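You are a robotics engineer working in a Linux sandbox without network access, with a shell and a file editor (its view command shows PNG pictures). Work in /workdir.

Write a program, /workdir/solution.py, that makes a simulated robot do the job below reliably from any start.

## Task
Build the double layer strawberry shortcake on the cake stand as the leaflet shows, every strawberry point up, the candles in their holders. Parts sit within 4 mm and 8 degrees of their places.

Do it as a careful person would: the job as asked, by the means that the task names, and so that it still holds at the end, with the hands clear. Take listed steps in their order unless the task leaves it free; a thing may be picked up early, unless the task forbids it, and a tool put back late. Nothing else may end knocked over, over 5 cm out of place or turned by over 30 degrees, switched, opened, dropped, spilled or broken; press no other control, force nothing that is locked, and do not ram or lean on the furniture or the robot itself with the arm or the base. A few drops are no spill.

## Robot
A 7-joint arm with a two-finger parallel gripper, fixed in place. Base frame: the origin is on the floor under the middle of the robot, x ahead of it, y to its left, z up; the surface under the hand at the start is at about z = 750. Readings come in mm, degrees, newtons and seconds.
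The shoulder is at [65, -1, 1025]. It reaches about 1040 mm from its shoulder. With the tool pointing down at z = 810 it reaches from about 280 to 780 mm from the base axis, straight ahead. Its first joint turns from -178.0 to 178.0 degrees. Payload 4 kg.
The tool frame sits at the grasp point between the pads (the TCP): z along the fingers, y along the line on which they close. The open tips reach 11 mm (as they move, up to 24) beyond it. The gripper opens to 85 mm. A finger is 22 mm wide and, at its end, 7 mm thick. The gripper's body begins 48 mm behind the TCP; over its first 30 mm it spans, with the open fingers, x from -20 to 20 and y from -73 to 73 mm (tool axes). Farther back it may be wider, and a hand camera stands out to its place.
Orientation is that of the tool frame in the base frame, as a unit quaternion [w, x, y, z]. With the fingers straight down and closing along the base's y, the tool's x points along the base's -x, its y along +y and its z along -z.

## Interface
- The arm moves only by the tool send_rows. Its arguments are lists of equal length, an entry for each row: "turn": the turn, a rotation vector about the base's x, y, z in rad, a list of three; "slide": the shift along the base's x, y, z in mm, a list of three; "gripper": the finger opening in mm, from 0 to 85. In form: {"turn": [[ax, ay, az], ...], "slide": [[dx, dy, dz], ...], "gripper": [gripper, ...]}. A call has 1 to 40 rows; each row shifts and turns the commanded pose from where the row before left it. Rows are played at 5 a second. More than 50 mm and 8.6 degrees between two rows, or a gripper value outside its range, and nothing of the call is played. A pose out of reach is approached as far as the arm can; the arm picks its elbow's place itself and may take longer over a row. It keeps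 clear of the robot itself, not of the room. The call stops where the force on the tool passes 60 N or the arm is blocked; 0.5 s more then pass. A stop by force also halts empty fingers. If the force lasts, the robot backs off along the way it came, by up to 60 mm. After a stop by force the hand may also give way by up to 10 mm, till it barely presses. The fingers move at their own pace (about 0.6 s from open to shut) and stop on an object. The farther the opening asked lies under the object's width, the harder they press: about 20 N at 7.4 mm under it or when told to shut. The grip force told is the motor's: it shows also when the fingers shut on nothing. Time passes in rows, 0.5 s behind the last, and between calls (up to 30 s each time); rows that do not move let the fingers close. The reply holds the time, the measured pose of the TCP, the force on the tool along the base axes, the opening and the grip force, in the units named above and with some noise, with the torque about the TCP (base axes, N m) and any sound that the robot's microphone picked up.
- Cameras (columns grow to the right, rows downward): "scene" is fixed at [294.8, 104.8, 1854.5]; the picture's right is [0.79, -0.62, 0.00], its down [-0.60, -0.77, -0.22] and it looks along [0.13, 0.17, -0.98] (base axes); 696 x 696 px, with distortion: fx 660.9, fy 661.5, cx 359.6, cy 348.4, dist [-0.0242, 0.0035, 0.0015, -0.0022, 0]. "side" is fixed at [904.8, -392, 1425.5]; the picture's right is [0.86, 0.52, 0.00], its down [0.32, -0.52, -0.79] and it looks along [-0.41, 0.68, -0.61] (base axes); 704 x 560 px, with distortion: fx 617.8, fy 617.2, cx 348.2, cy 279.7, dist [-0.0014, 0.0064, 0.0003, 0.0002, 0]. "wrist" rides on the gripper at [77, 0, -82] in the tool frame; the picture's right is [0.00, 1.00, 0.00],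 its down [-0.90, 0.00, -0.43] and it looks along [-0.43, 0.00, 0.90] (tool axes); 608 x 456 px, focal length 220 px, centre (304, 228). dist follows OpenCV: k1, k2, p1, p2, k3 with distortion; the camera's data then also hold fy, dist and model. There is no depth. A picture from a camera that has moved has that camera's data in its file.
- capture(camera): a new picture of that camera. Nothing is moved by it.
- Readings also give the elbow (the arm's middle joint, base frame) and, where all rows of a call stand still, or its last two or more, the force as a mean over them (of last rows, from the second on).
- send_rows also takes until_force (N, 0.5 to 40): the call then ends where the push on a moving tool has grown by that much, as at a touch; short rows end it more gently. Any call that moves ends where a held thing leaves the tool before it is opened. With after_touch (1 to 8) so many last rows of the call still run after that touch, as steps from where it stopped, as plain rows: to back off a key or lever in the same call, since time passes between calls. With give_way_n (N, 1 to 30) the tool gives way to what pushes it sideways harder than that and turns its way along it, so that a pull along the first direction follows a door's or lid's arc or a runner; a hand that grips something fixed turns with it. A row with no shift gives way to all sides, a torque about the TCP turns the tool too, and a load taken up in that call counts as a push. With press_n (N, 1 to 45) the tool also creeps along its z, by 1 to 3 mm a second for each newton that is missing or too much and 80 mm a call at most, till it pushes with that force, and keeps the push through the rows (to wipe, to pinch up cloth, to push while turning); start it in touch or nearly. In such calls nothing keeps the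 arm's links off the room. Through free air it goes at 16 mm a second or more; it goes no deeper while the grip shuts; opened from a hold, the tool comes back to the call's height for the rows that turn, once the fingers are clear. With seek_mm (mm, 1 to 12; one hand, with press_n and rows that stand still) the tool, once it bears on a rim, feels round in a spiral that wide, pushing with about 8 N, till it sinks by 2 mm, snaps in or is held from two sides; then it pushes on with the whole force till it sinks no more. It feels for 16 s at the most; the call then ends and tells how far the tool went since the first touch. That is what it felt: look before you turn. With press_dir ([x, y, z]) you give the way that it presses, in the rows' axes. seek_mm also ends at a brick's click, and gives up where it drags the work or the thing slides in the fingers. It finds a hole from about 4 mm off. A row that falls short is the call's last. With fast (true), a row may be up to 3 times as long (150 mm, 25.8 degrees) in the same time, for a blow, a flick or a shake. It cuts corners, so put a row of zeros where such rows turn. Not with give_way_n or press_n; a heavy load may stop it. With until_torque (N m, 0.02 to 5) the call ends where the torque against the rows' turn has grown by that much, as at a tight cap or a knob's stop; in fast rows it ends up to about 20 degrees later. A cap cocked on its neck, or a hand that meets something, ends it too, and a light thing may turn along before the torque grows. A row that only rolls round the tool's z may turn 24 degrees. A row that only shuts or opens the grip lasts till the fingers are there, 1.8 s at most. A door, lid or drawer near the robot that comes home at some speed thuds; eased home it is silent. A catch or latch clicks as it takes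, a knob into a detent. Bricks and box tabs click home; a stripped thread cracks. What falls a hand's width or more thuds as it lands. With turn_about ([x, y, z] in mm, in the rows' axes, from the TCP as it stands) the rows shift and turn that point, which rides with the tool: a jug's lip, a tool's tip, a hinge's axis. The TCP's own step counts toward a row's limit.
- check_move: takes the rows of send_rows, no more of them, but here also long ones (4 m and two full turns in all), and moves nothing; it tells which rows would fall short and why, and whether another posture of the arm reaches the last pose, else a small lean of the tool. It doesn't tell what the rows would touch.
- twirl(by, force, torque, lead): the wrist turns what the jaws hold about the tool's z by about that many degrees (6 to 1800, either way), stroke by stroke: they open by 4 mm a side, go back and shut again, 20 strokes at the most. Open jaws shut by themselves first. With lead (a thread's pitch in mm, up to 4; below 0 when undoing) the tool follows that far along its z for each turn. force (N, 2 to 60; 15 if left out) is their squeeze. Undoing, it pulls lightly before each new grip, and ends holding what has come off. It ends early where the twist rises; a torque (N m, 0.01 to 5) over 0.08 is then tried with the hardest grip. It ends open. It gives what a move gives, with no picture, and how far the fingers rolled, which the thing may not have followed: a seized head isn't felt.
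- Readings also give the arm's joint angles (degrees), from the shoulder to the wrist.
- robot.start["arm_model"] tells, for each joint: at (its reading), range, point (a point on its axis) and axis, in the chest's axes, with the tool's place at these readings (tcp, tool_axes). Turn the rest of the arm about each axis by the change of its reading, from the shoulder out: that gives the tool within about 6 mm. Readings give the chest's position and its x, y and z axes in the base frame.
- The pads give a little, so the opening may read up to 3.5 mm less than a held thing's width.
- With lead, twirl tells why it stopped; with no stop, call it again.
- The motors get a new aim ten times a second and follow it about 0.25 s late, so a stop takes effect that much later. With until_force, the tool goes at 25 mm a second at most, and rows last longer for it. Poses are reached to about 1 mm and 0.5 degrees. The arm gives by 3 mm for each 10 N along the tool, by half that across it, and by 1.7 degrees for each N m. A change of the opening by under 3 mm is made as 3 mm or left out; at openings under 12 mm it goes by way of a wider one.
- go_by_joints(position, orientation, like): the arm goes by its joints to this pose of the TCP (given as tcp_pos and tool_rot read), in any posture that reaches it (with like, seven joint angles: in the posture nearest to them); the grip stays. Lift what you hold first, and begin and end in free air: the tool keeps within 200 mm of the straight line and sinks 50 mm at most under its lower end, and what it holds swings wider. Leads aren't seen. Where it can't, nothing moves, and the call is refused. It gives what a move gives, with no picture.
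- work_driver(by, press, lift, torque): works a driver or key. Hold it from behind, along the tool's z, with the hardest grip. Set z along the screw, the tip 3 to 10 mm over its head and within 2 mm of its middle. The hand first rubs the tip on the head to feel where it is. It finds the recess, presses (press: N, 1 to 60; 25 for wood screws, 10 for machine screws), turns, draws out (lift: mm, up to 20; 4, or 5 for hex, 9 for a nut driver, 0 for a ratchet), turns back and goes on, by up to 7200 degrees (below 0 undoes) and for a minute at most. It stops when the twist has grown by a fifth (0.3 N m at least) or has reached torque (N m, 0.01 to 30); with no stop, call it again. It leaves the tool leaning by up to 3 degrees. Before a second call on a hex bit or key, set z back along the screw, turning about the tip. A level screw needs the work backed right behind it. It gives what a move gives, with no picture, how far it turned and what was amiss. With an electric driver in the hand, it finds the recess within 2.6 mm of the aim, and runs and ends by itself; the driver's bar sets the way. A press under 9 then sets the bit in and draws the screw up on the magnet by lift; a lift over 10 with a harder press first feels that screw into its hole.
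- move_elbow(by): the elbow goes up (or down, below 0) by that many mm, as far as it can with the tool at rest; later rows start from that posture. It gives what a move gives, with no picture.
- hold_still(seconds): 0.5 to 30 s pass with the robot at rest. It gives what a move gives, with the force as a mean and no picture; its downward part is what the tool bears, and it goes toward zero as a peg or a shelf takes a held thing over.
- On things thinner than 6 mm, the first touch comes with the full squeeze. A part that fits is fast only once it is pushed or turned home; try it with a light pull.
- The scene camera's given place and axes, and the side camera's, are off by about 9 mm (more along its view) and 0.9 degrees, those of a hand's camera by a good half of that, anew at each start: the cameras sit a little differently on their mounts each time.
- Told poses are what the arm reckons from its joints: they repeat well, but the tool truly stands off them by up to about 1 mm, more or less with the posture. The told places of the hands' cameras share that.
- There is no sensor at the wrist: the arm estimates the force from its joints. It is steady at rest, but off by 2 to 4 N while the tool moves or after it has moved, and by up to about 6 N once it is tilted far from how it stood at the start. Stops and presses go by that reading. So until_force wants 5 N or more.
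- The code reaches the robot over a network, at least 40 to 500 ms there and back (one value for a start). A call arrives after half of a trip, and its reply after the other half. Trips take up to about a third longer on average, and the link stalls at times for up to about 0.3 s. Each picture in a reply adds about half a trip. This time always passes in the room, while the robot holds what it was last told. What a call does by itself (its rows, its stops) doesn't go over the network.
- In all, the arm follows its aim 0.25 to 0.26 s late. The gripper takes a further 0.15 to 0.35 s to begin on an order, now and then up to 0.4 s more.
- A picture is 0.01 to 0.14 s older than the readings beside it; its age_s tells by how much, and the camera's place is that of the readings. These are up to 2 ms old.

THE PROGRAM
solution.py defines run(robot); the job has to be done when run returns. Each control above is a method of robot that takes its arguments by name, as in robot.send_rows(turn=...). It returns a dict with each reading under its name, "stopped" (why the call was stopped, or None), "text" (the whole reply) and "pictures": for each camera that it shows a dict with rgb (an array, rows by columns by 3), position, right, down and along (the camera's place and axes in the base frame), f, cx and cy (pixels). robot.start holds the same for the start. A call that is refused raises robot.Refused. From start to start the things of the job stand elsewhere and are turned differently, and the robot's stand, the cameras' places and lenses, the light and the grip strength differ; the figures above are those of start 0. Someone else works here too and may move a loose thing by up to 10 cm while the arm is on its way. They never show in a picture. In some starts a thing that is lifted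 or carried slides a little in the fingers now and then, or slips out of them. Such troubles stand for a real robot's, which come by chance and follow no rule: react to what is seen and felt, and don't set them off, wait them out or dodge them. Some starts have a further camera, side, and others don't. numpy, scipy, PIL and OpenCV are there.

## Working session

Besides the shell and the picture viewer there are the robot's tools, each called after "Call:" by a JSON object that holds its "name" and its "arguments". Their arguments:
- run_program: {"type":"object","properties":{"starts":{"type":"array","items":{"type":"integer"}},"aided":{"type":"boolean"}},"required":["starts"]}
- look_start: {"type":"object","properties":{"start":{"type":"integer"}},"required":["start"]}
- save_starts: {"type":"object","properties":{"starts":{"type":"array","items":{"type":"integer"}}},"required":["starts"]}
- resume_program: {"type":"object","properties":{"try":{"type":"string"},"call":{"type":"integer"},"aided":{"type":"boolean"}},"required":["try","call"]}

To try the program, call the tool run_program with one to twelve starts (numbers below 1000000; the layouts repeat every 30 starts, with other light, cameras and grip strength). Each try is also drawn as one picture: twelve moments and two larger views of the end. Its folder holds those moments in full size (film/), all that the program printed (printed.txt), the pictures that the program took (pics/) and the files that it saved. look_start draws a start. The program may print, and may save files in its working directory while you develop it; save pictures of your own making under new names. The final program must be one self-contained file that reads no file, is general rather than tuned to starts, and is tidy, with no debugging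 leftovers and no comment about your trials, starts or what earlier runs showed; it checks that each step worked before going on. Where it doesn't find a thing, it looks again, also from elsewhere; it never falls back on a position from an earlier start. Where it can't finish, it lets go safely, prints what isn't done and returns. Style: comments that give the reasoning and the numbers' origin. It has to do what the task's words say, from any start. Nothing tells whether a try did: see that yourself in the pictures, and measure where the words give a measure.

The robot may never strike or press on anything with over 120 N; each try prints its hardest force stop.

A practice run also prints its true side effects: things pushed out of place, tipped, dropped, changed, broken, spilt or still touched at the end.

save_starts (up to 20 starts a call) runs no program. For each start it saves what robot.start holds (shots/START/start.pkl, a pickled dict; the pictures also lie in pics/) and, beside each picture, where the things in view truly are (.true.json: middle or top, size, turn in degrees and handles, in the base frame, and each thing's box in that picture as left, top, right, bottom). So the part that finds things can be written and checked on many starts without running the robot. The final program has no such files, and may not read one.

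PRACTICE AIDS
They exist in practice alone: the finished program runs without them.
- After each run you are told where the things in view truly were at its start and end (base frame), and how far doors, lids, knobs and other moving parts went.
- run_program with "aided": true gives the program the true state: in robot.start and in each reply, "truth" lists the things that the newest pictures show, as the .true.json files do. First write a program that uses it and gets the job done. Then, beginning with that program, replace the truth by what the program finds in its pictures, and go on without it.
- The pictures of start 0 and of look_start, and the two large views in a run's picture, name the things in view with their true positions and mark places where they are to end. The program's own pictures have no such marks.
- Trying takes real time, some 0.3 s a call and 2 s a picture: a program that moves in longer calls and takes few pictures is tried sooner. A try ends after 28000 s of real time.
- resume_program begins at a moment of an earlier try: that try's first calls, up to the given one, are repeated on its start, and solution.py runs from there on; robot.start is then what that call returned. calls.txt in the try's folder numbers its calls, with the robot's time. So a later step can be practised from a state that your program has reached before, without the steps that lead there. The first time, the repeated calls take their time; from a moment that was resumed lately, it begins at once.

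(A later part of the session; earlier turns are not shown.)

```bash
# ---------------------------------------------------------------------------------------------
# Where things are, and how the hand gets about between them
# ---------------------------------------------------------------------------------------------

TABLE = 750.     # as the task gives it, roughly; only the first looks rest on it
LEAFLET = 165.   # its foot stands so far behind the middle of the stand, and it leans back by 30 degrees


class Bench:
    def __init__(self, robot):
        self.robot = robot
        self.hand = Hand(robot)
        self.mount = np.zeros(6)
        self.board = TABLE + 10
        self.stand = self.bottom = self.top = None   # poses, as last seen
        self.tins = []           # the middles of their upper faces; the first one is soon free to put things on
        self.heading = 0.        # the direction of the row in which the kit is laid out
        self.behind = np.zeros(3)   # across that row, toward the leaflet
        self.headway = 110.      # whatever is not known yet stays under this height above the board
        self.loose = {'berry': [], 'candle': []}     # feet of those that stand ready to be taken
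        self.fixed = {'berry': [], 'candle': []}     # feet of those that stand in view on the cake
        self.dismissed = []      # spots that held nothing when looked at closely
        self.strength = None     # the gripper's full force

    # ----- getting about -----

    def floors(self):
        """What things can rest on, as upright cylinders: the middle of the top, and the radius."""
        return ([(at(self.stand.pos, self.board + DISH_HEIGHT), STAND_RADIUS)] + [(tin, TIN_RADIUS) for tin in self.tins]
                + [(layer.pos, LAYER_RADIUS) for layer in (self.bottom, self.top)])

    def posts(self):
        """All that the hand could run into, in the same form."""
        posts = self.floors() + [(at(self.stand.pos, self.board + RIM_HEIGHT), STAND_RADIUS), (self.bottom.pos + 25 * UP, 38.)]
        posts += [(placed(self.bottom, peak + height * UP), radius) for peak in PEAKS for height, radius in ((12, 15.5), (PEAK_HEIGHT, 13))]
        posts += [(placed(self.top, ring + 5.6 * UP), 20.6) for ring in RINGS]
        posts += [(placed(self.top, holder + HOLDER_HEIGHT * UP), 7.7) for holder in HOLDERS]
        posts += [(foot + 30 * UP, BERRY_WIDTH / 2) for foot in self.loose['berry'] + self.fixed['berry']]
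        posts += [(foot + 77 * UP, 5.) for foot in self.loose['candle'] + self.fixed['candle']]
        if self.behind.any():   # the leaflet, as a flight of steps that are nearly straight
            posts += [(self.stand.pos + (LEAFLET + .57 * height + 3000) * self.behind + (height + 30) * UP, 3000.)
                      for height in range(0, 270, 30)]
        return posts

    def headroom(self, poses, points, margin, blankets=()):
        """For each tool pose, how far the points are above all that lies under them or within `margin` beside them."""
        tops, radii = map(np.array, zip(*self.posts(), *blankets))
        rooms = []
        for pose in poses:
            world = placed(pose, points)
            under = np.linalg.norm(world[:, None, :2] - tops[:, :2], axis=2) < radii + margin
            rooms.append(np.min(world[:, 2] - np.where(under, tops[:, 2], self.board).max(axis=1)))
        return np.array(rooms)

    def travel(self, pose, opening=None, load=np.zeros((0, 3))):
        """Goes to the pose, or to as far above it as is clear by 12 mm. `load` are points of what is
        held, in the tool frame. The way stays low, so that a thing that slips out does not fall far."""
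        hand = self.hand
        opening = opening or hand.opening
        way = [hand.pose] + hand.way_to(pose)
        blankets = [(self.stand.pos + self.headway * UP, 2000.), (self.bottom.pos + PEAK_HEIGHT * UP, LAYER_RADIUS),
                    (self.top.pos + HOLDER_HEIGHT * UP, LAYER_RADIUS)]
        rooms = self.headroom(way, np.vstack([hand_points(opening), hand_points(hand.opening), load]), 15., blankets)
        spots = np.array([row.pos for row in way])
        clear = spots[:, 2] - rooms + 12
        # It climbs at 45 degrees and is up 25 mm early, since the arm cuts corners.
        gone = np.append(0, np.cumsum(np.linalg.norm(np.diff(spots[:, :2], axis=0), axis=1)))
        heights = np.max(clear - np.maximum(abs(gone[:, None] - gone) - 25, 0), axis=1)
        way = [Pose(at(row.pos, max(row.pos[2], height)), row.rot) for row, height in zip(way, heights)]
        if way[0].pos[2] > hand.pose.pos[2] + 3:
            way[:1] = line(hand.pose, way[0], 120.)
        hand.opening = opening
        hand.follow(way)

    # ----- looking -----

    def look(self):
        return View(self.robot.capture(camera='wrist')['pictures']['wrist'], self.mount)

    def look_down(self, point, height=205., lean=10.):
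        """From 205 mm up a layer fills the part of the picture that the open fingers leave free."""
        self.travel(camera_at(point + height * UP, azimuth_of(point), lean), 85.)
        return self.look()

    def lookouts(self):
        """Views from high above that together cover the board and all sides of the cake."""
        for along, behind in ((0, -110), (-250, -70), (250, -70), (-170, 100), (170, 100), (0, -220)):
            yield self.look_down(self.stand.pos + flat(self.heading, along) + behind * self.behind, 350., 14.)

    def stand_guesses(self):
        """Rough places of the stand: by the fixed cameras, and where the arm hides it, by the hand's."""
        def discs(view):
            return [centre for contrast, centre in
                    find_discs(view, (-1, 0, 1), self.board + RIM_HEIGHT, STAND_RADIUS, np.zeros(3), 900) if contrast > .3]

        for picture in self.robot.start['pictures'].values():
            yield from discs(View(picture))[:1]
        for turn in (0, 45, -45, 90, -90):
            azimuth = azimuth_of(self.robot.start['tcp_pos']) + turn
            self.hand.swing(camera_at(flat(azimuth, 560) + (TABLE + 450) * UP, azimuth, 15))
            yield from discs(self.look())[:1]

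    def overview(self):
        """Finds the stand and the two layers, roughly, from high above. Returns the picture."""
        for guess in self.stand_guesses():
            # From a little nearer than the stand, the berries in front of it are clear of the fingers.
            azimuth = azimuth_of(guess)
            self.hand.swing(camera_at(at(guess - flat(azimuth, 70), TABLE + 440), azimuth, 15))
            self.hand.wait(.5)
            view = self.look()
            for _, stand in find_discs(view, (-1, 0, 1), guess[2], STAND_RADIUS, guess, 150)[:1]:
                discs = find_discs(view, (0, 0, 1), self.board + TIN_HEIGHT + LAYER_THICKNESS, LAYER_RADIUS, guess, 450)
                layers = [centre for _, centre in discs if apart(centre, stand) > 200][:2]
                if len(layers) == 2:
                    # Only the top layer has yellow holders near its middle.
                    around = np.array([[7 * UP + flat(a, r) for a in range(0, 360, 5)] for r in range(15, 45, 3)])
                    top, bottom = sorted(layers, key=lambda centre: sample(pinkness(view), view.project(centre + around)).min())
                    self.stand, self.bottom, self.top = standing(at(stand, self.board)), standing(bottom), standing(top)
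                    return view
        raise Trouble('the stand and the two layers were not found')

    def calibrate_camera(self, overview):
        """The told camera pose is off by several mm, more than a ring or a holder forgives. The
        berries beside each layer serve as targets. Returns the pictures."""
        spots = [overview.on_level(patch.mean(axis=0), self.board + 13) for patch in blobs(red_mask(overview), 50)]
        # Those printed on the leaflet seem to lie far behind the stand.
        spots = [spot for spot in spots
                 if apart(spot, self.stand.pos) < 500 and apart(spot, np.zeros(2)) < apart(self.stand.pos, np.zeros(2)) + 100]
        if not spots:
            raise Trouble('no berries were found')
        views = [overview]
        for layer, poses in ((self.bottom, ((0, 28), (-80, -12), (80, 20))), (self.top, ((80, -12), (0, 0), (-80, 20)))) * 2:
            group = np.mean(sorted(spots, key=lambda spot: apart(spot, layer.pos))[:7], axis=0)
            for twist, lean in poses:
                azimuth = azimuth_of(group) + twist
                self.travel(camera_at(group - 235 * pointing(azimuth, lean - 14)[:, 2], azimuth, lean))
                views.append(self.look())
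            found = len(views) > 6 and calibrate(views, self.board)
            if found:
                self.mount, self.board, self.loose['berry'] = found
                for view in views:
                    view.camera = varied(view.told, self.mount)
                return views
        raise Trouble('the hand camera could not be calibrated')

    def find_stand(self):
        for height in (240., 240., 330.):
            view = self.look_down(at(self.stand.pos, self.board + RIM_HEIGHT), height)
            for _, centre in find_discs(view, (-1, 0, 1), self.board + RIM_HEIGHT, STAND_RADIUS, self.stand.pos, 150)[:1]:
                moved = apart(centre, self.stand.pos)
                self.stand, share = fit([view], STAND, standing(at(centre, self.board)), (0, 1), (10, 4, 2))
                if share > .6 and moved < 30:
                    return
        raise Trouble('the stand was not found')

    def find_layer(self, shape, guess, period, levels):
        """The pose of a layer that lies level near the guess, at one of the given heights. Where it
        is not right there, looks round for it."""
        for height in (205., 205., 300., 205.):
            # At the edge of its reach the arm has to lean outward.
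            view = self.look_down(guess.pos, height, 18. if apart(guess.pos, np.zeros(2)) > 720 else 10.)
            for z in sorted(levels, key=lambda z: abs(z - guess.pos[2])):
                pose, share = fit_layer(view, shape, Pose(at(guess.pos, z), guess.rot), period)
                if share > .4 and abs(pose.pos[2] - z) < 6 and apart(pose.pos, guess.pos) < 30:
                    return fit([view], shape, Pose(at(pose.pos, z), pose.rot), (0, 1, 5), (2,))[0]
            for _, centre in find_discs(view, (0, 0, 1), guess.pos[2], LAYER_RADIUS, guess.pos, 130)[:1]:
                guess = Pose(centre, guess.rot)
        raise Trouble('a sponge layer was not found lying level')

    def survey(self):
        views = self.calibrate_camera(self.overview())
        on_tin = self.board + TIN_HEIGHT + LAYER_THICKNESS
        self.top = self.find_layer(TOP, standing(at(self.top.pos, on_tin)), 120, [on_tin])
        self.find_stand()
        self.bottom = self.find_layer(BOTTOM, standing(at(self.bottom.pos, on_tin)), 45, [on_tin])
        self.tins = [layer.pos - LAYER_THICKNESS * UP for layer in (self.bottom, self.top)]
        self.heading = azimuth_of(self.top.pos - self.bottom.pos)
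        self.behind = flat(facing(self.heading + 90, self.stand.pos))
        self.find_candles(views)
        if len(self.loose['candle']) < len(HOLDERS):
            self.find_candles(self.lookouts())
        if len(self.loose['candle']) >= len(HOLDERS):
            self.headway = 30.   # now only a berry can turn up where none was
        # The berries beside the bottom layer go first: that frees the way to its tin.
        self.loose['berry'].sort(key=lambda spot: -apart(spot, self.top.pos))
        self.hand.grip(0, 4)
        self.strength = self.hand.squeeze

    # ----- things that are not where they should be -----

    def unknown(self, view, kind):
        """The patches of this kind's colour that no known thing accounts for."""
        known = covered(view, kind.shape, self.loose[kind.name] + self.fixed[kind.name])
        return blobs(kind.mask(view) & ~known, 25)

    def on_bench(self, spot):
        return apart(spot, self.stand.pos) < 550 and (spot - self.stand.pos) @ self.behind < LEAFLET

    def find_candles(self, views):
        """Notes the candles that stand in their sockets."""
        foot = self.board + CANDLE_FOOT
        for view in views:
            for patch in self.unknown(view, CANDLES):
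                # The middle of what shows of such a candle is 41 mm above its foot.
                candle, share = fit([view], CANDLE_TOP, standing(at(view.on_level(patch.mean(axis=0), foot + 41), foot)), (0, 1), (4, 2))
                if share > .7 and self.on_bench(candle.pos) and all(apart(candle.pos, other) > 20 for other in self.loose['candle']):
                    self.loose['candle'].append(candle.pos)
            if len(self.loose['candle']) >= len(HOLDERS):
                return

    def sightings(self, view, kind):
        """Where the unknown things of this kind lie that the picture shows."""
        spots = []
        for patch in self.unknown(view, kind):
            pixel = patch.mean(axis=0)
            hits = [view.on_level(pixel, top[2] + kind.radius) for top, _ in self.floors()]
            hits = [hit for hit, (top, radius) in zip(hits, self.floors()) if apart(hit, top) < radius]
            spot = max(hits + [view.on_level(pixel, self.board + kind.radius)], key=lambda hit: hit[2])
            x, y, depth = (spot - view.camera.pos) @ view.camera.rot
            area = len(patch) * (depth / view.focal[0]) ** 2 * depth / np.linalg.norm([x, y, depth])
            if area > kind.area and self.on_bench(spot) and sum(apart(spot, other) < 25 for other in self.dismissed) < 2:
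                spots.append(spot)
        return spots

    def inspect(self, kind, spot):
        """The pose of a thing that may lie any way, from views on three sides of it, or None."""
        for turn in (0, 60):
            azimuth = azimuth_of(spot) + turn
            views, patches = [], []
            for ahead, aside in ((-25, 110), (65, 0), (-25, -110)):
                self.travel(camera_at(spot + flat(azimuth, ahead) + flat(azimuth + 90, aside) + 160 * UP, azimuth, 5), 60.)
                view = self.look()
                misses = [(apart(view.on_level(patch.mean(axis=0), spot[2]), spot), patch) for patch in self.unknown(view, kind)]
                near = [patch for miss, patch in misses if miss < 60]
                if near:
                    views.append(view)
                    patches.append(max(near, key=len))
            if len(views) > 1:
                pose, share = kind.fit(views, patches)
                if share > .5:
                    return pose
        self.dismissed.append(spot)
        return None

    def find_stray(self, kind):
        """Looks for a thing that fell or was moved: from here first, then from all round. Returns its pose, or None."""
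        for view in itertools.chain([self.look()], self.lookouts()):
            for spot in self.sightings(view, kind):
                pose = self.inspect(kind, spot)
                if pose is not None:
                    return pose
        return None


E
sed -i '1s/^/import itertools\n/' src/p1_geometry.py
cat > src/p6_job.py <<'E'
# ---------------------------------------------------------------------------------------------
# The job
# ---------------------------------------------------------------------------------------------

BERRY_GRIP = 31.     # the TCP above a berry's base: the tips end under its widest part, and just above a ring
CANDLE_GRIP = 56.    # the TCP above a candle's foot
HANG = 48.           # so steeply the top layer hangs when its weight is right under the pinched holder


def rolled(layer, azimuth, radius, angle):
    """A layer that is tipped up toward `azimuth`, about a line `radius` behind the middle of its underside."""
    return turned(layer, spin(flat(azimuth - 90), angle), layer.pos - flat(azimuth, radius) - LAYER_THICKNESS * UP)


def nearest_goal(layer, pos, heading, period):
    """The place of a layer that looks the same after each `period`, turned as little as can be."""
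    return standing(pos, yaw_of(layer) + wrap(heading - yaw_of(layer), period))


def misfit(layer, goal, places):
    """How far the worst of the berries' places is off because the layer is. It counts toward their 4 mm."""
    return max(apart(placed(layer, place), placed(goal, place)) for place in places)


def righting_lean(in_hand):
    """The lean of the tool at which a held thing is upright."""
    return np.degrees(np.arctan2(in_hand.rot[0, 2], -in_hand.rot[2, 2]))


def holding(in_hand, foot, rot):
    """The tool pose with these axes that puts a held thing's foot at `foot`."""
    return Pose(foot - rot @ in_hand.pos, rot)


class Job(Bench):

    # ----- the layers -----

    def coax(self, shape, layer, goal, places, azimuth, stroke):
        """Brings a layer that is pinched on the side of `azimuth` the last few mm. The round peak or holder
        turns in the fingers before the far edge would slide sideways; but while that edge is slid
        to and fro, it is easily steered. Returns where the layer then lies."""
        hand = self.hand
        for strokes_left in (3, 2, 1, 0):
            view = self.look()
            layer, share = max((fit([view], squashed(shape, azimuth + 90 - yaw_of(layer), ratio), layer, (0, 1, 5), (12, 6, 3, 2))
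                                for ratio in np.arange(.72, .95, .02)), key=lambda fitted: fitted[1])
            if share < .15 or misfit(layer, goal, places) < 1.3 or not strokes_left:
                return layer
            grasp = chain(inverse(layer), hand.pose)
            hand.follow([shifted(chain(between(layer, goal, s), grasp),
                                 flat(azimuth, stroke * np.sin(6 * np.pi * s)) + .7 * stroke * min(1, 8 * s, 8 * (1 - s)) * UP)
                         for s in np.linspace(0, 1, 31)[1:]])
            layer = goal

    def draw_bottom(self, goal):
        """The layer is too wide for the fingers and too soft to be held out by its edge. So one cream
        peak is pinched and raised just over the stand's rim, and the layer is drawn along by it."""
        hand, start = self.hand, self.bottom
        turn = wrap(yaw_of(goal) - yaw_of(start))
        lead = azimuth_of(goal.pos - start.pos)
        azimuth = min((yaw_of(start) + azimuth_of(peak) for peak in PEAKS), key=lambda a: abs(wrap(a + turn / 2 - lead)))
        peak = start.pos + flat(azimuth, 80)
        grasp = Pose(peak + (TIP + 2.3) * UP, pointing(facing(azimuth, peak)))
        self.travel(shifted(grasp, 50 * UP), 40.)
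        seen, share = fit([self.look()], BOTTOM, start, (0, 1, 5), (4, 2))
        if share < .25 or apart(seen.pos, start.pos) > 3:
            return
        hand.move(grasp, 60.)
        # The peak gives slowly. Steps of 3 mm end at 6 to 9 N, which holds it and leaves no mark.
        for opening in (25, 22, 19):
            hand.grip(opening, 8)
        hand.confirm = hand.holds
        in_hand = chain(inverse(grasp), start)
        end = chain(goal, inverse(in_hand))
        try:
            if apart(start.pos, goal.pos) > 12:
                raised = max(grasp.pos[2], end.pos[2]) + 8
                hand.move(Pose(at(grasp.pos, raised), grasp.rot), 20.)
                # Drawn faster than about 25 mm/s, the layer takes the loose tin along.
                hand.move(Pose(at(end.pos, raised), end.rot), 22.)
                hand.move(shifted(end, UP), 20.)
                start, azimuth = goal, azimuth + turn
            self.bottom = self.coax(BOTTOM, start, goal, GAPS, azimuth, 6.)
        except Dropped:
            slipped = chain(hand.pose, in_hand)
            self.bottom = standing(at(slipped.pos, start.pos[2]), yaw_of(slipped))
        hand.release(40)
        hand.rise(45)

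    def place_bottom(self):
        # The leaflet shows the cake square to the row in which the kit is laid out.
        levels = [self.board + height + LAYER_THICKNESS for height in (DISH_HEIGHT, TIN_HEIGHT)]
        for slack in (2.3, 2.3, 2.8, 3.3, 3.8):
            self.draw_bottom(nearest_goal(self.bottom, at(self.stand.pos, levels[0]), self.heading, 45))
            on_stand = apart(self.bottom.pos, self.stand.pos) < 20
            self.bottom = self.find_layer(BOTTOM, self.bottom, 45, levels[:1] if on_stand else levels[1:])
            if misfit(self.bottom, nearest_goal(self.bottom, self.stand.pos, self.heading, 45), GAPS) < slack:
                return
        raise Trouble('the bottom layer could not be centred on the stand')

    def pinch_holder(self, azimuth, firmer):
        """The holders are all that the top layer can be taken by. A pinch of 5.5 to 7.5 N carries its
        4.7 N and leaves no dent; the openings that give it were measured with grippers of 18 to 33 N."""
        hand = self.hand
        own = azimuth - yaw_of(self.top)
        # Leaning by 11 degrees keeps the far layer in reach; the lower corners of the tips stay 2 mm above it.
        rot = pointing(own, 11)
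        grasp = Pose(flat(own, 28.5) + 4.1 * UP - TIP * rot[:, 2], rot)
        self.travel(shifted(chain(self.top, grasp), 25 * UP), 26.)
        seen, share = fit([self.look()], TOP, self.top, (0, 1, 5), (4, 2))
        if share < .3 or apart(seen.pos, self.top.pos) > 3:
            return None
        self.top = seen
        hand.move(chain(seen, grasp), 50.)
        hand.settle(chain(seen, grasp))
        for less in (0, .3, .6, .9):
            hand.grip(np.interp(self.strength, (20, 28), (10.4, 11.8)) - firmer - less, 1)
            forces = []
            for _ in range(3):   # the sponge takes two seconds to settle, and the reading is noisy
                hand.wait(.5)
                forces.append(hand.squeeze)
            if np.mean(forces[1:]) > 5.2:
                hand.confirm = hand.holds
                return grasp
            hand.release(26)
            hand.wait(1.5)
        raise Trouble('the top layer could not be gripped')

    def carry_top(self, goal, firmer):
        """One holder cannot hold the layer level. So it is rolled up over the edge of its tin till it
        hangs, carried that way, and rolled down again from the two farthest peaks."""
        hand = self.hand
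        azimuth = facing(yaw_of(self.top) + azimuth_of(HOLDERS[0]), self.top.pos, 120)
        grasp = self.pinch_holder(azimuth, firmer)
        if grasp is None:
            return
        start = self.top
        try:
            if start.pos[2] < goal.pos[2] - 10:
                edge = TIN_RADIUS + (start.pos - self.tins[1]) @ flat(azimuth) if start.pos[2] > self.tins[1][2] + 20 else LAYER_RADIUS
                # It rises off the edge in the last third of the roll, when it nearly hangs.
                hand.follow([chain(shifted(rolled(start, azimuth, edge, HANG * s), (min(1, 4 * s) + 10 * max(0, 3 * s - 2) ** 2) * UP), grasp)
                             for s in ease(30)])
                start, azimuth = goal, azimuth + wrap(yaw_of(goal) - yaw_of(start))
                over = chain(rolled(goal, azimuth, 83., HANG), grasp)
                hand.move(Pose(at(hand.pose.pos, over.pos[2] + 35), hand.pose.rot), 60.)
                hand.move(shifted(over, 35 * UP), 70.)
                hand.move(shifted(over, 5 * UP), 30.)
                hand.follow([chain(shifted(rolled(goal, azimuth, 83., HANG * (1 - s)), (5 - 4.5 * s) * UP), grasp) for s in ease(30)])
            self.top = self.coax(TOP[6:], start, goal, RINGS, azimuth, 3.)
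        except Dropped:
            slipped = chain(hand.pose, inverse(grasp))
            z = goal.pos[2] if apart(slipped.pos, goal.pos) < 70 else self.tins[1][2] + LAYER_THICKNESS
            self.top = standing(at(slipped.pos, z), yaw_of(slipped))
        hand.release(26)
        hand.wait(1.5)
        hand.move(backed(hand.pose, 30), 60.)

    def place_top(self):
        on_cake = self.bottom.pos[2] + PEAK_HEIGHT + LAYER_THICKNESS
        levels = [on_cake, self.tins[1][2] + LAYER_THICKNESS, self.board + LAYER_THICKNESS]
        self.top = self.find_layer(TOP, self.top, 120, levels)
        for attempt, slack in enumerate((3., 3., 3.5, 3.8)):
            self.carry_top(nearest_goal(self.top, at(self.stand.pos, on_cake), self.heading, 120), .2 * attempt)
            self.top = self.find_layer(TOP, self.top, 120, levels)
            goal = nearest_goal(self.top, self.stand.pos, self.heading, 120)
            if self.top.pos[2] == on_cake and misfit(self.top, goal, RINGS) < slack:
                self.fixed['berry'] = []   # the lower ones are out of view now
                return
        raise Trouble('the top layer could not be centred on the cake')

    # ----- taking up berries and candles -----

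    def clearest(self, poses, opening, approach):
        """The first of the tool poses at which the hand is clear of everything, there and `approach` mm
        back along the fingers; else the nearest to that. None if even that is far from clear."""
        poses = [pose for pose in poses if abs(twist_of(pose)) < 150]
        rooms = []
        for pose in poses:
            rooms.append(self.headroom([pose, backed(pose, approach)], hand_points(opening), 1.5).min())
            if rooms[-1] > .5:
                return pose
        return poses[np.argmax(rooms)] if rooms and max(rooms) > -3 else None

    def shows_held(self, shape, in_hand):
        expected = chain(self.hand.pose, in_hand)
        seen, share = fit([self.look()], shape, expected, (0, 1, 2), (10, 5, 2))
        return share > .45 and np.linalg.norm(seen.pos - expected.pos) < 9

    def take_berry(self, berry, grasp):
        """Returns the berry's pose in the tool frame. The fingers are told to shut only 0.8 mm under its
        width. That gives about 1 N, ten times its weight; told more, they now and then jerk and dent it."""
        hand = self.hand
        width = np.ptp(placed(berry, BERRY[0].cloud) @ grasp.rot[:, 1])
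        hand.move(grasp, 90.)
        hand.settle(grasp)
        for less in (.8, .9, 1.2, 1.6):
            hand.grip(width - less, 5)
            if hand.squeeze > .45:
                in_hand = chain(inverse(hand.pose), berry)
                hand.confirm = lambda: self.shows_held(BERRY, in_hand)
                return in_hand
            hand.grip(width + 10)
        hand.move(backed(grasp, 60))
        raise Dropped('there was no berry between the fingers')

    def take_candle(self, candle, grasp):
        """Returns the candle's pose in the tool frame. Wax takes the full grip."""
        hand = self.hand
        hand.move(grasp, 70.)
        hand.settle(grasp)
        hand.grip(0, 5)
        if not hand.holds():
            hand.release(26)
            hand.move(backed(grasp, 60))
            raise Dropped('there was no candle between the fingers')
        hand.confirm = hand.holds
        return chain(inverse(hand.pose), candle)

    def put_on_tin(self, shape, in_hand):
        """Sets the held thing down on the free tin: upright if it is a berry and leaning the hand can
        right it, else lying so that it can be taken the right way round. The tin's height leaves
        room for a hand that leans by 80 degrees, and a berry rights itself from 20."""
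        hand, tin = self.hand, self.tins[0]
        lean = righting_lean(in_hand)
        rights = shape is BERRY and -45 < lean < 150
        rot = pointing(azimuth_of(tin), np.clip(lean, -25, 80)) if rights else pointing(azimuth_of(tin) + 90)
        load = placed(in_hand, shape[0].cloud)
        pose = Pose(tin + 150 * UP - rot @ load.mean(axis=0), rot)
        pose = shifted(pose, (1 - self.headroom([pose], np.vstack([hand_points(hand.width), load]), 0.)[0]) * UP)
        self.travel(shifted(pose, 25 * UP), load=load)
        hand.move(pose, 30.)
        hand.release(hand.width + 12)
        hand.move(backed(pose, 45), 60.)
        self.look_down(tin)

    # ----- the berries -----

    def berry_grasp(self, berry, azimuth, leans):
        """The fingers take the berry 14 mm above its base, by the azimuth nearest to the given one that has room."""
        rots = [pointing(azimuth + turn + back, lean) for turn in sorted(range(-90, 90, 15), key=abs) for back in (0, 180) for lean in leans]
        return self.clearest([Pose(placed(berry, 14 * UP) - (BERRY_GRIP - 14) * rot[:, 2], rot) for rot in rots], 40., 25.)

    def recover_berry(self):
        """Finds a berry that fell or was moved and makes it the next to be taken, standing it up if need be."""
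        for _ in range(6):
            berry = self.find_stray(BERRIES)
            if berry is None:
                return
            if tilt_of(berry) < 12:
                foot = placed(berry, 13 * UP) - 13 * UP
                if self.berry_grasp(standing(foot), azimuth_of(foot), (0,)) is not None:
                    self.loose['berry'].insert(0, foot)
                    return
            # With the camera on the side of the point, leaning the hand outward turns the point up.
            grasp = self.berry_grasp(berry, azimuth_of(berry.rot[:, 2]), (-20, 0, 25) if tilt_of(berry) > 60 else (0, 25, -20))
            if grasp is None:
                raise Trouble('a fallen berry lies where the fingers have no room')
            try:
                self.travel(backed(grasp, 50), 40.)
                self.hand.move(backed(grasp, 30))
                in_hand = self.take_berry(berry, grasp)
                self.hand.move(backed(grasp, 25), 60.)
                self.put_on_tin(BERRY, in_hand)
            except Dropped:
                self.look_down(self.hand.pose.pos, 120.)

    def pick_berry(self, twist):
        """Takes the next standing berry. Returns its pose in the tool frame."""
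        loose = self.loose['berry']
        if not loose:
            self.recover_berry()
        if not loose:
            raise Trouble('no loose berry was found')
        berry = standing(loose.pop(0))
        grasp = self.berry_grasp(berry, azimuth_of(berry.pos) + twist, (0,))
        if grasp is None:
            raise Dropped('the berry cannot be taken from above')
        self.travel(shifted(grasp, 60 * UP), 40.)
        seen, share = fit([self.look()], BERRY, berry, (0, 1))
        if share < .55 or apart(seen.pos, berry.pos) > 4:
            raise Dropped('the berry is no longer where it was')
        in_hand = self.take_berry(seen, shifted(grasp, seen.pos - berry.pos))
        self.hand.rise(25)
        return in_hand

    def place_berry(self, layer, shape, place):
        """Returns where the berry then stands, and how far that is from its place."""
        hand = self.hand
        goal = placed(layer, place)
        # Between peaks and next to holders, the fingers have room on the line through the cake's middle.
        rot = pointing(facing(azimuth_of(goal - layer.pos) + 90, goal))
        in_hand = self.pick_berry(twist_of(Pose(goal, rot)))
        self.travel(holding(in_hand, goal + 40 * UP, rot), load=placed(in_hand, BERRY[0].cloud))
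        # Berry and layer are measured in one picture, so that the arm's and the camera's errors cancel.
        view, expected = self.look(), chain(hand.pose, in_hand)
        berry, share = fit([view], BERRY, expected, (0, 1), (10, 5, 2))
        if apart(berry.pos, expected.pos) > 1.3:   # it slid, and its size in the picture has to tell how far down
            berry, share = fit([view], BERRY, berry, (0, 1, 2), (4, 2, 2))
        if share < .45 or np.linalg.norm(berry.pos - expected.pos) > 12:
            hand.confirm = None
            raise Dropped('the berry is not in the fingers')
        goal = placed(fit([view], shape, layer, (0, 1, 5), (3, 2))[0], place)
        down = shifted(hand.pose, goal - berry.pos)
        hand.move(shifted(down, 9 * UP), 50.)
        hand.settle(shifted(down, 9 * UP))
        hand.move(shifted(down, .5 * UP), 30.)
        hand.release(37)
        hand.rise(45)
        view = self.look()
        berry, share = fit([view], BERRY, standing(goal), (0, 1))
        if share < .55:
            raise Dropped('the berry does not stand in its place')
        return berry.pos, apart(berry.pos, placed(fit([view], shape, layer, (0, 1, 5), (3, 2))[0], place))

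    def fill(self, layer, shape, place, slack):
        """A berry that stands too far off is taken up and set down again; the slack grows with each try."""
        for _ in range(10):
            try:
                foot, error = self.place_berry(layer, shape, place)
            except Dropped:
                self.recover_berry()
                continue
            if error < slack:
                self.fixed['berry'].append(foot)
                return
            self.loose['berry'].insert(0, foot)
            slack = min(slack + .4, 3.)
        raise Trouble('a berry could not be placed')

    def check_berries(self, layer, shape, places):
        """Looks at all places at once. Returns the layer's pose and those that hold no standing berry."""
        view = self.look_down(layer.pos, 230., 8.)
        layer, _ = fit([view], shape, layer, (0, 1, 5), (4, 2))
        self.fixed['berry'], empty = [], []
        for place in places:
            berry, share = fit([view], BERRY, standing(placed(layer, place)), (0, 1), (4, 2))
            if share > .55 and apart(berry.pos, placed(layer, place)) < 3:
                self.fixed['berry'].append(berry.pos)
            else:
                empty.append(place)
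        return layer, empty

    def lay_berries(self, layer, shape, places, slack):
        empty = places
        for _ in range(4):
            for place in empty:
                self.fill(layer, shape, place, slack)
            layer, empty = self.check_berries(layer, shape, places)
            if not empty:
                return
            for _ in empty:
                self.recover_berry()
        raise Trouble('not all berries stayed in their places')

    def lay_lower_berries(self):
        self.lay_berries(self.bottom, BOTTOM, GAPS, 1.8)

    def lay_upper_berries(self):
        # A berry that is more than about 1 mm off rests on its ring, and leans.
        self.lay_berries(self.top, TOP, RINGS, 1.2)

    # ----- the candles -----

    def pick_lying_candle(self, candle):
        """Takes it across, as deep as there is room, with the camera on the side of the wick where the
        last joint allows. Returns its pose in the tool frame."""
        azimuth = azimuth_of(candle.rot[:, 2])
        rots = [pointing(azimuth + back, lean) for back in (0, 180) for lean in (0, -20, 20)]
        grasp = self.clearest([Pose(placed(candle, station * UP) - (TIP - depth) * rot[:, 2], rot) for rot in rots
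                               for station in (52, 58, 46, 40) for depth in (8, 5, 3)], 18., 25.)
        if grasp is None:
            raise Trouble('a fallen candle lies where the fingers have no room')
        self.travel(backed(grasp, 50), 18.)
        self.hand.move(backed(grasp, 30))
        in_hand = self.take_candle(candle, grasp)
        self.hand.move(backed(grasp, 25), 60.)
        return in_hand

    def pick_candle(self, lost):
        """Takes the next candle; one that was lost goes first. Returns its pose in the tool frame."""
        loose = self.loose['candle']
        for _ in range(4 * (lost or not loose)):
            candle = self.find_stray(CANDLES)
            if candle is None:
                break
            if min(tilt_of(candle), 180 - tilt_of(candle)) < 15:   # it is back in a socket, or in a holder
                middle = placed(candle, 34 * UP)
                on_cake = apart(middle, self.top.pos) < LAYER_RADIUS
                loose.insert(0, at(middle, self.top.pos[2] + HOLDER_HEIGHT - SOCKET_DEPTH if on_cake else self.board + CANDLE_FOOT))
                break
            in_hand = self.pick_lying_candle(candle)
            if -25 < righting_lean(in_hand) < 115:
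                return in_hand
            self.put_on_tin(CANDLE, in_hand)
        if not loose:
            raise Trouble('no loose candle was found')
        candle = standing(loose.pop(0))
        # Turned as it will be over the cake, the hand errs alike at both ends of the way.
        rots = [pointing(azimuth_of(self.top.pos) + turn) for turn in (0, 30, -30, 60, -60)]
        grasp = self.clearest([Pose(candle.pos + CANDLE_GRIP * UP, rot) for rot in rots], 22., 25.)
        if grasp is None:
            raise Trouble('a candle stands where the fingers have no room')
        self.travel(shifted(grasp, 55 * UP), 22.)
        seen, share = fit([self.look()], CANDLE_TOP, candle, (0, 1), (10, 4, 2))
        if share < .55:
            raise Dropped('the candle is no longer where it was')
        in_hand = self.take_candle(seen, shifted(grasp, seen.pos - candle.pos))
        self.hand.rise(30, 50.)
        return in_hand

    def feel_candle(self, in_hand):
        """A picture cannot tell a candle that slid down from one that swung. Touching the tin with its
        foot gives the height, and then the picture gives the rest. Returns its pose in the tool frame."""
        hand, tin = self.hand, self.tins[0]
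        rot = pointing(azimuth_of(tin), righting_lean(in_hand))
        self.travel(holding(in_hand, tin + 15 * UP, rot), load=placed(in_hand, CANDLE[0].cloud))
        if hand.move(holding(in_hand, tin - 12 * UP, rot), 8., until_force=6):
            raise Trouble('the held candle did not touch the tin')
        candle = chain(hand.pose, in_hand)
        in_hand = chain(inverse(hand.pose), Pose(at(candle.pos, tin[2]), candle.rot))
        hand.rise(20)
        view = self.look()
        candle, _ = fit([view], CANDLE_END, chain(hand.pose, in_hand), (0, 1), (14, 6, 2))
        candle, _ = fit([view], CANDLE, candle, (0, 1, 3, 4), (14, 6, 2))
        return chain(inverse(hand.pose), candle)

    def insert_candle(self, in_hand, holder):
        hand = self.hand
        for _ in range(4):
            seat = placed(self.top, holder + (HOLDER_HEIGHT - SOCKET_DEPTH) * UP)
            rots = [pointing(azimuth_of(self.top.pos) + turn, righting_lean(in_hand)) for turn in (0, 25, -25, 50, -50)]
            home = self.clearest([holding(in_hand, seat, rot) for rot in rots], 18., 0.)
            if home is None:
                raise Trouble('there is no room for the hand at a holder')
            self.travel(shifted(home, 28 * UP), load=placed(in_hand, CANDLE[0].cloud))
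            view, expected = self.look(), chain(hand.pose, in_hand)
            candle, share = fit([view], CANDLE_END, expected, (0, 1), (12, 5, 2))
            if share > .45 and apart(candle.pos, expected.pos) < 1.5:
                top, share = fit([view], TOP, self.top, (0, 1, 5), (3, 2))
                home = shifted(hand.pose, placed(top, holder + (HOLDER_HEIGHT - SOCKET_DEPTH) * UP) - candle.pos)
                hand.move(shifted(home, (SOCKET_DEPTH + 3) * UP), 50.)
                hand.settle(shifted(home, (SOCKET_DEPTH + 3) * UP))
                hand.move(home, 12., until_force=7)
                if hand.pose.pos[2] < home.pos[2] + 2:
                    hand.release(18)
                    hand.move(backed(hand.pose, 55), 80.)
                    return seat
                hand.rise(20)
            in_hand = self.feel_candle(in_hand)
        raise Trouble('a candle would not go into its holder')

    def seated(self, view, foot):
        candle, share = fit([view], CANDLE_TOP, standing(foot), (0, 1), (4, 2))
        return share > .5 and apart(candle.pos, foot) < 2.5

    def place_candle(self, holder):
        for attempt in range(6):
            try:
                foot = self.insert_candle(self.pick_candle(lost=attempt > 0), holder)
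            except Dropped:
                continue
            if self.seated(self.look(), foot):
                self.fixed['candle'].append(foot)
                return
        raise Trouble('a candle could not be placed')

    def place_candles(self):
        # The farthest holder first: then the hand and its camera have the others to themselves.
        for holder in sorted(HOLDERS, key=lambda holder: -apart(placed(self.top, holder), np.zeros(2))):
            self.place_candle(holder)

    def check_cake(self):
        """Whatever the last steps may have knocked is put right."""
        self.top, empty = self.check_berries(self.top, TOP, RINGS)
        if empty:
            for _ in empty:
                self.recover_berry()
            for place in empty:
                self.fill(self.top, TOP, place, 1.6)
        view = self.look_down(self.top.pos + 70 * self.behind, 230., 0.)
        if not all(self.seated(view, foot) for foot in self.fixed['candle']):
            raise Trouble('a candle does not stand in its holder')

    # ----- all of it -----

    def let_go(self):
        """Sets down what is still held where it is, and takes the hand away."""
        hand = self.hand
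        hand.confirm = None
        if hand.holds():
            hand.move(Pose(at(hand.pose.pos, self.board + TIP), hand.pose.rot), 15., until_force=5)
            hand.release(min(hand.width + 12, 85))
        hand.move(Pose(at(hand.pose.pos, max(hand.pose.pos[2], self.board + 280)), hand.pose.rot))


def run(robot):
    job = Job(robot)
    steps = [('finding the parts', job.survey), ('the bottom layer', job.place_bottom),
             ('the eight lower berries', job.lay_lower_berries), ('the top layer', job.place_top),
             ('the six upper berries', job.lay_upper_berries), ('the candles', job.place_candles),
             ('the last check', job.check_cake)]
    for k, (_, step) in enumerate(steps):
        try:
            step()
        except (Trouble, robot.Refused) as trouble:
            print(f'Stopped, as {trouble}. Not done:', ', '.join(name for name, _ in steps[k:]))
            break
    else:
        print('The cake is built.')
    try:
        job.let_go()
    except (Trouble, robot.Refused) as trouble:
        print(f'The hand could not be taken away, as {trouble}.')
E
python - <<'E'
p=open('/workdir/dev/wrap.py').read()
p=p.replace("'swing')","'swing','lookouts','<lambda>','<genexpr>','wrapped')")
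p=p.replace("'CANDLE','CANDLE_END')","'CANDLE','CANDLE_END','CANDLE_TOP')")
p=p.replace("'TOP' if len(shape)>4 else 'X'","'TOP' if len(shape)>9 else 'BOTTOM'")
p=p.replace("if who not in ('calibrate',) and not who.startswith('<'):","if who not in ('calibrate','fit_layer') and not who.startswith('<'):")
p=p.replace("SAVE=('place_bottom','lay_berries','place_top','place_candle','place_berry')","SAVE=('place_bottom','place_top','place_candle','fill')")
p=p.replace("for n in SAVE+('survey',):","for n in SAVE+('survey','place_berry','recover_berry','coax','inspect','put_on_tin','feel_candle','pick_lying_candle','insert_candle','check_berries','pinch_holder','check_cake'):")
p=p.replace("        if name=='survey':","        if name in('coax','inspect','feel_candle') and r is not None: LOG('  =',name,r.pos,f'yaw {yaw_of(r):.1f} axis',r.rot[:,2]*100,[(t['centre'],t['yaw'],t['tilt']) for t in PROXY.truth if np.linalg.norm(t['centre']-r.pos)<25])\n        if name=='place_berry': LOG('  = error',round(r[1],2))\n        if name=='survey':")
p=p.replace("self.strength,len(self.spare))","self.strength,len(self.loose['berry']),np.array(self.loose['candle']).tolist())")
p=p.replace("        LOG('>',name,f'c{PROXY.calls}')","        LOG('>',name,f\"c{PROXY.calls} t{PROXY.state['time']:.0f}\")")
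p=p.replace("    def w(self,*a,**k):","    def wrapped(self,*a,**k):").replace("setattr(Job,name,w)","setattr(Job,name,wrapped)")
open('/workdir/dev/wrap.py','w').write(p)
E
./mk.sh dev && python -m pyflakes solution.py 2>/dev/null | head; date
```

```text
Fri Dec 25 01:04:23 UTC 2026
```

```bash
cd /workdir && ls && wc -l src/*.py dev/*.py && cat mk.sh && cat src/p1_geometry.py src/p2_kit.py
```

```text
dev
mk.sh
old
pics
runs
shots
solution.py
src
start0
view
   148 src/a1.py
    92 src/p1_geometry.py
    56 src/p2_kit.py
   253 src/p3_vision.py
   160 src/p4_hand.py
   254 src/p5_bench.py
   515 src/p6_job.py
    57 dev/ba0.py
    39 dev/cal1.py
    16 dev/cal2.py
    15 dev/cal3.py
    17 dev/cal4.py
     8 dev/col.py
     7 dev/common.py
     9 dev/crop.py
    18 dev/dent.py
    20 dev/dent2.py
     8 dev/dent3.py
     9 dev/dent4.py
    17 dev/dim1.py
    25 dev/dim2.py
    26 dev/dim3.py
    18 dev/dim4.py
    22 dev/ds.py
    15 dev/f1.py
    32 dev/g1.py
    15 dev/g2.py
    37 dev/g3.py
    25 dev/geo.py
    19 dev/leaf.py
    71 dev/lib0.py
    67 dev/lib1.py
    39 dev/m1.py
    11 dev/m2.py
    18 dev/m3.py
     8 dev/m4.py
    13 dev/mont.py
    24 dev/reach.py
    13 dev/rect.py
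     6 dev/s1.py
    19 dev/s2.py
    36 dev/shapes0.py
    21 dev/t1.py
    23 dev/t10.py
    16 dev/t11.py
    23 dev/t12.py
    27 dev/t13.py
    25 dev/t14.py
    14 dev/t15.py
    27 dev/t16.py
    23 dev/t2.py
    30 dev/t20.py
    11 dev/t21.py
    15 dev/t22.py
    24 dev/t23.py
    27 dev/t24.py
    10 dev/t25.py
    33 dev/t27.py
    29 dev/t28.py
    30 dev/t29.py
    16 dev/t3.py
    17 dev/t30.py
    30 dev/t31.py
    19 dev/t32.py
    23 dev/t33.py
    24 dev/t34.py
    14 dev/t35.py
    13 dev/t36.py
    21 dev/t4.py
    14 dev/t5.py
    23 dev/t6.py
    19 dev/t7.py
    18 dev/t8.py
    18 dev/t9.py
    12 dev/tin.py
    14 dev/tin2.py
    28 dev/v1.py
    63 dev/wrap.py
  3071 total
#!/bin/bash
# ./mk.sh [dev [experiment]]
cd /workdir; cat src/p[0-9]_*.py > solution.py
if [ -n "$1" ]; then cat dev/wrap.py >> solution.py; fi
if [ -n "$2" ]; then cat dev/$2.py >> solution.py; fi
python -c "import ast;exec(open('solution.py').read())"
import itertools
from collections import namedtuple

import cv2
import numpy as np
from scipy import ndimage
from scipy.optimize import least_squares
from scipy.spatial.transform import Rotation

# ---------------------------------------------------------------------------------------------
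# Geometry. Lengths are in mm, angles in degrees, forces in N, all in the base frame.
# ---------------------------------------------------------------------------------------------

UP = np.array([0., 0., 1.])
Pose = namedtuple('Pose', 'pos rot')


def flat(azimuth, length=1.):
    """The level vector of this direction and length."""
    return length * np.array([np.cos(np.radians(azimuth)), np.sin(np.radians(azimuth)), 0.])


def azimuth_of(vector):
    return np.degrees(np.arctan2(vector[1], vector[0]))


def wrap(angle, period=360.):
    return (angle + period / 2) % period - period / 2


def at(point, z):
    """The point, moved to the height z."""
    return np.array([point[0], point[1], z], float)


def apart(a, b):
    """The distance of two points as seen from above."""
    return float(np.hypot(a[0] - b[0], a[1] - b[1]))


def spin(axis, angle):
    return Rotation.from_rotvec(np.radians(angle) * np.asarray(axis, float)).as_matrix()


def standing(pos, yaw=0.):
    return Pose(np.array(pos, float), spin(UP, yaw))


def pointed(pos, axis):
    """A pose of a round thing whose own z lies along `axis`."""
    return Pose(pos, spin(flat(azimuth_of(axis) + 90), np.degrees(np.arctan2(np.hypot(*axis[:2]), axis[2]))))


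def yaw_of(pose):
    return azimuth_of(pose.rot[:, 0])


def tilt_of(pose):
    return np.degrees(np.arccos(np.clip(pose.rot[2, 2], -1, 1)))


def placed(pose, points):
    """Points of a body's own frame, for the body at this pose."""
    return pose.pos + np.asarray(points, float) @ pose.rot.T


def chain(outer, inner):
    return Pose(placed(outer, inner.pos), outer.rot @ inner.rot)


def inverse(pose):
    return Pose(-pose.pos @ pose.rot, pose.rot.T)


def turned(pose, rot, pivot):
    return Pose(pivot + rot @ (pose.pos - pivot), rot @ pose.rot)


def shifted(pose, by):
    return Pose(pose.pos + by, pose.rot)


def between(start, end, share):
    turn = Rotation.from_matrix(end.rot @ start.rot.T).as_rotvec(degrees=True)
    return Pose(start.pos + (end.pos - start.pos) * share, spin(turn, share) @ start.rot)


def varied(pose, change):
    """The pose, shifted by change[:3] and turned by change[3:] along and about its own axes."""
    return chain(pose, Pose(change[:3], spin(change[3:], 1.)))


# ---------------------------------------------------------------------------------------------
# The kit. Sizes were measured in calibrated hand-camera pictures and by touch. Where a thing
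# stands, and how high the board lies, is never assumed: that is looked up in every run.
# ---------------------------------------------------------------------------------------------

STAND_RADIUS = 122.7
RIM_HEIGHT = 28.7         # the stand's rim, above the board
DISH_HEIGHT = 24.5        # the floor of its dish, above the board
TIN_RADIUS = 62.          # each layer waits on an upturned tin that stands loose on the board
TIN_HEIGHT = 28.
LAYER_RADIUS = 97.5
LAYER_THICKNESS = 38.     # a layer's frame sits in the middle of its upper face
PEAK_HEIGHT = 32.         # the cream peaks of the bottom layer, which carry the top layer
HOLDER_HEIGHT = 14.2
BERRY_WIDTH = 27.4
CANDLE_FOOT = 9.          # above the board, while the candle stands in its socket
SOCKET_DEPTH = 13.        # so much of it is hidden there, and again in its holder

PEAKS = [flat(22.5 + 45 * k, 80.) for k in range(8)]
GAPS = [flat(45 * k, 76.) for k in range(8)]          # the lower berries go between the peaks
RINGS = [flat(60 * k, 72.) for k in range(6)]         # the upper ones into rings of cream
HOLDERS = [flat(90 + 120 * k, 27.) for k in range(3)]

# A shape is a list of convex parts. `contrast` is the mix of red, green and blue that is higher
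# inside the part's outline than outside it, or None where the light decides which side is darker.
Part = namedtuple('Part', 'cloud contrast')


def lathe(profile, contrast, centre=np.zeros(3), steps=36):
    """A round part, from its (height, radius) pairs."""
    angles = np.linspace(0, 360, steps, endpoint=False)
    return Part(np.array([centre + flat(a, r) + z * UP for z, r in profile for a in angles]), contrast)


STAND = [lathe([(RIM_HEIGHT, STAND_RADIUS)], (-1, 0, 1), steps=120)]
BOTTOM = ([lathe([(3.4, 15.5), (30.4, 10.2)], None, 1.007 * peak) for peak in PEAKS]
          + [lathe([(10., 37.3)], None, steps=60)])   # the mound of cream in the middle
TOP = ([lathe([(HOLDER_HEIGHT, 4.3)], (-1, -1, 0), holder) for holder in HOLDERS]
       + [lathe([(0, 7.7), (HOLDER_HEIGHT, 7.7)], (0, 1, -1.2), holder) for holder in HOLDERS]
       + [lathe([(4.8, 14.4)], (-1, -1, -1), ring) for ring in RINGS]
       + [lathe([(5.6, 20.6)], (1, 1, 1), ring) for ring in RINGS])
BERRY = [lathe([(-1.2, 5.9), (.8, 8.5), (2.3, 10.6), (3.8, 12.1), (6, 13.2), (8.2, 13.6), (11, 13.7), (13.5, 13.3),
                (16, 12.5), (19.6, 11), (23.7, 8.8), (26.5, 6.8), (28.9, 4.6)], (.6, -1, 0))]
# A candle's frame sits at its foot. Besides the whole of it, there is what stands out of a socket
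# or holder, and what stands out of the fingers.
CANDLE = [lathe([(0, 2.), (3, 3.8), (65.5, 3.8), (68.5, 2.)], (1, -2, 1), steps=24)]
CANDLE_TOP = [lathe([(SOCKET_DEPTH, 3.85), (65.5, 3.8), (68.5, 2.)], (1, -2, 1), steps=24)]
CANDLE_END = [lathe([(0, 2.), (3, 3.8), (28, 3.8)], (1, -2, 1), steps=24)]


def squashed(shape, azimuth, ratio):
    """A sponge layer narrows as a whole, in the direction in which any part of it is pinched."""
    across = flat(azimuth)
    return [Part(cloud - (1 - ratio) * np.outer(cloud @ across, across), contrast) for cloud, contrast in shape]
```

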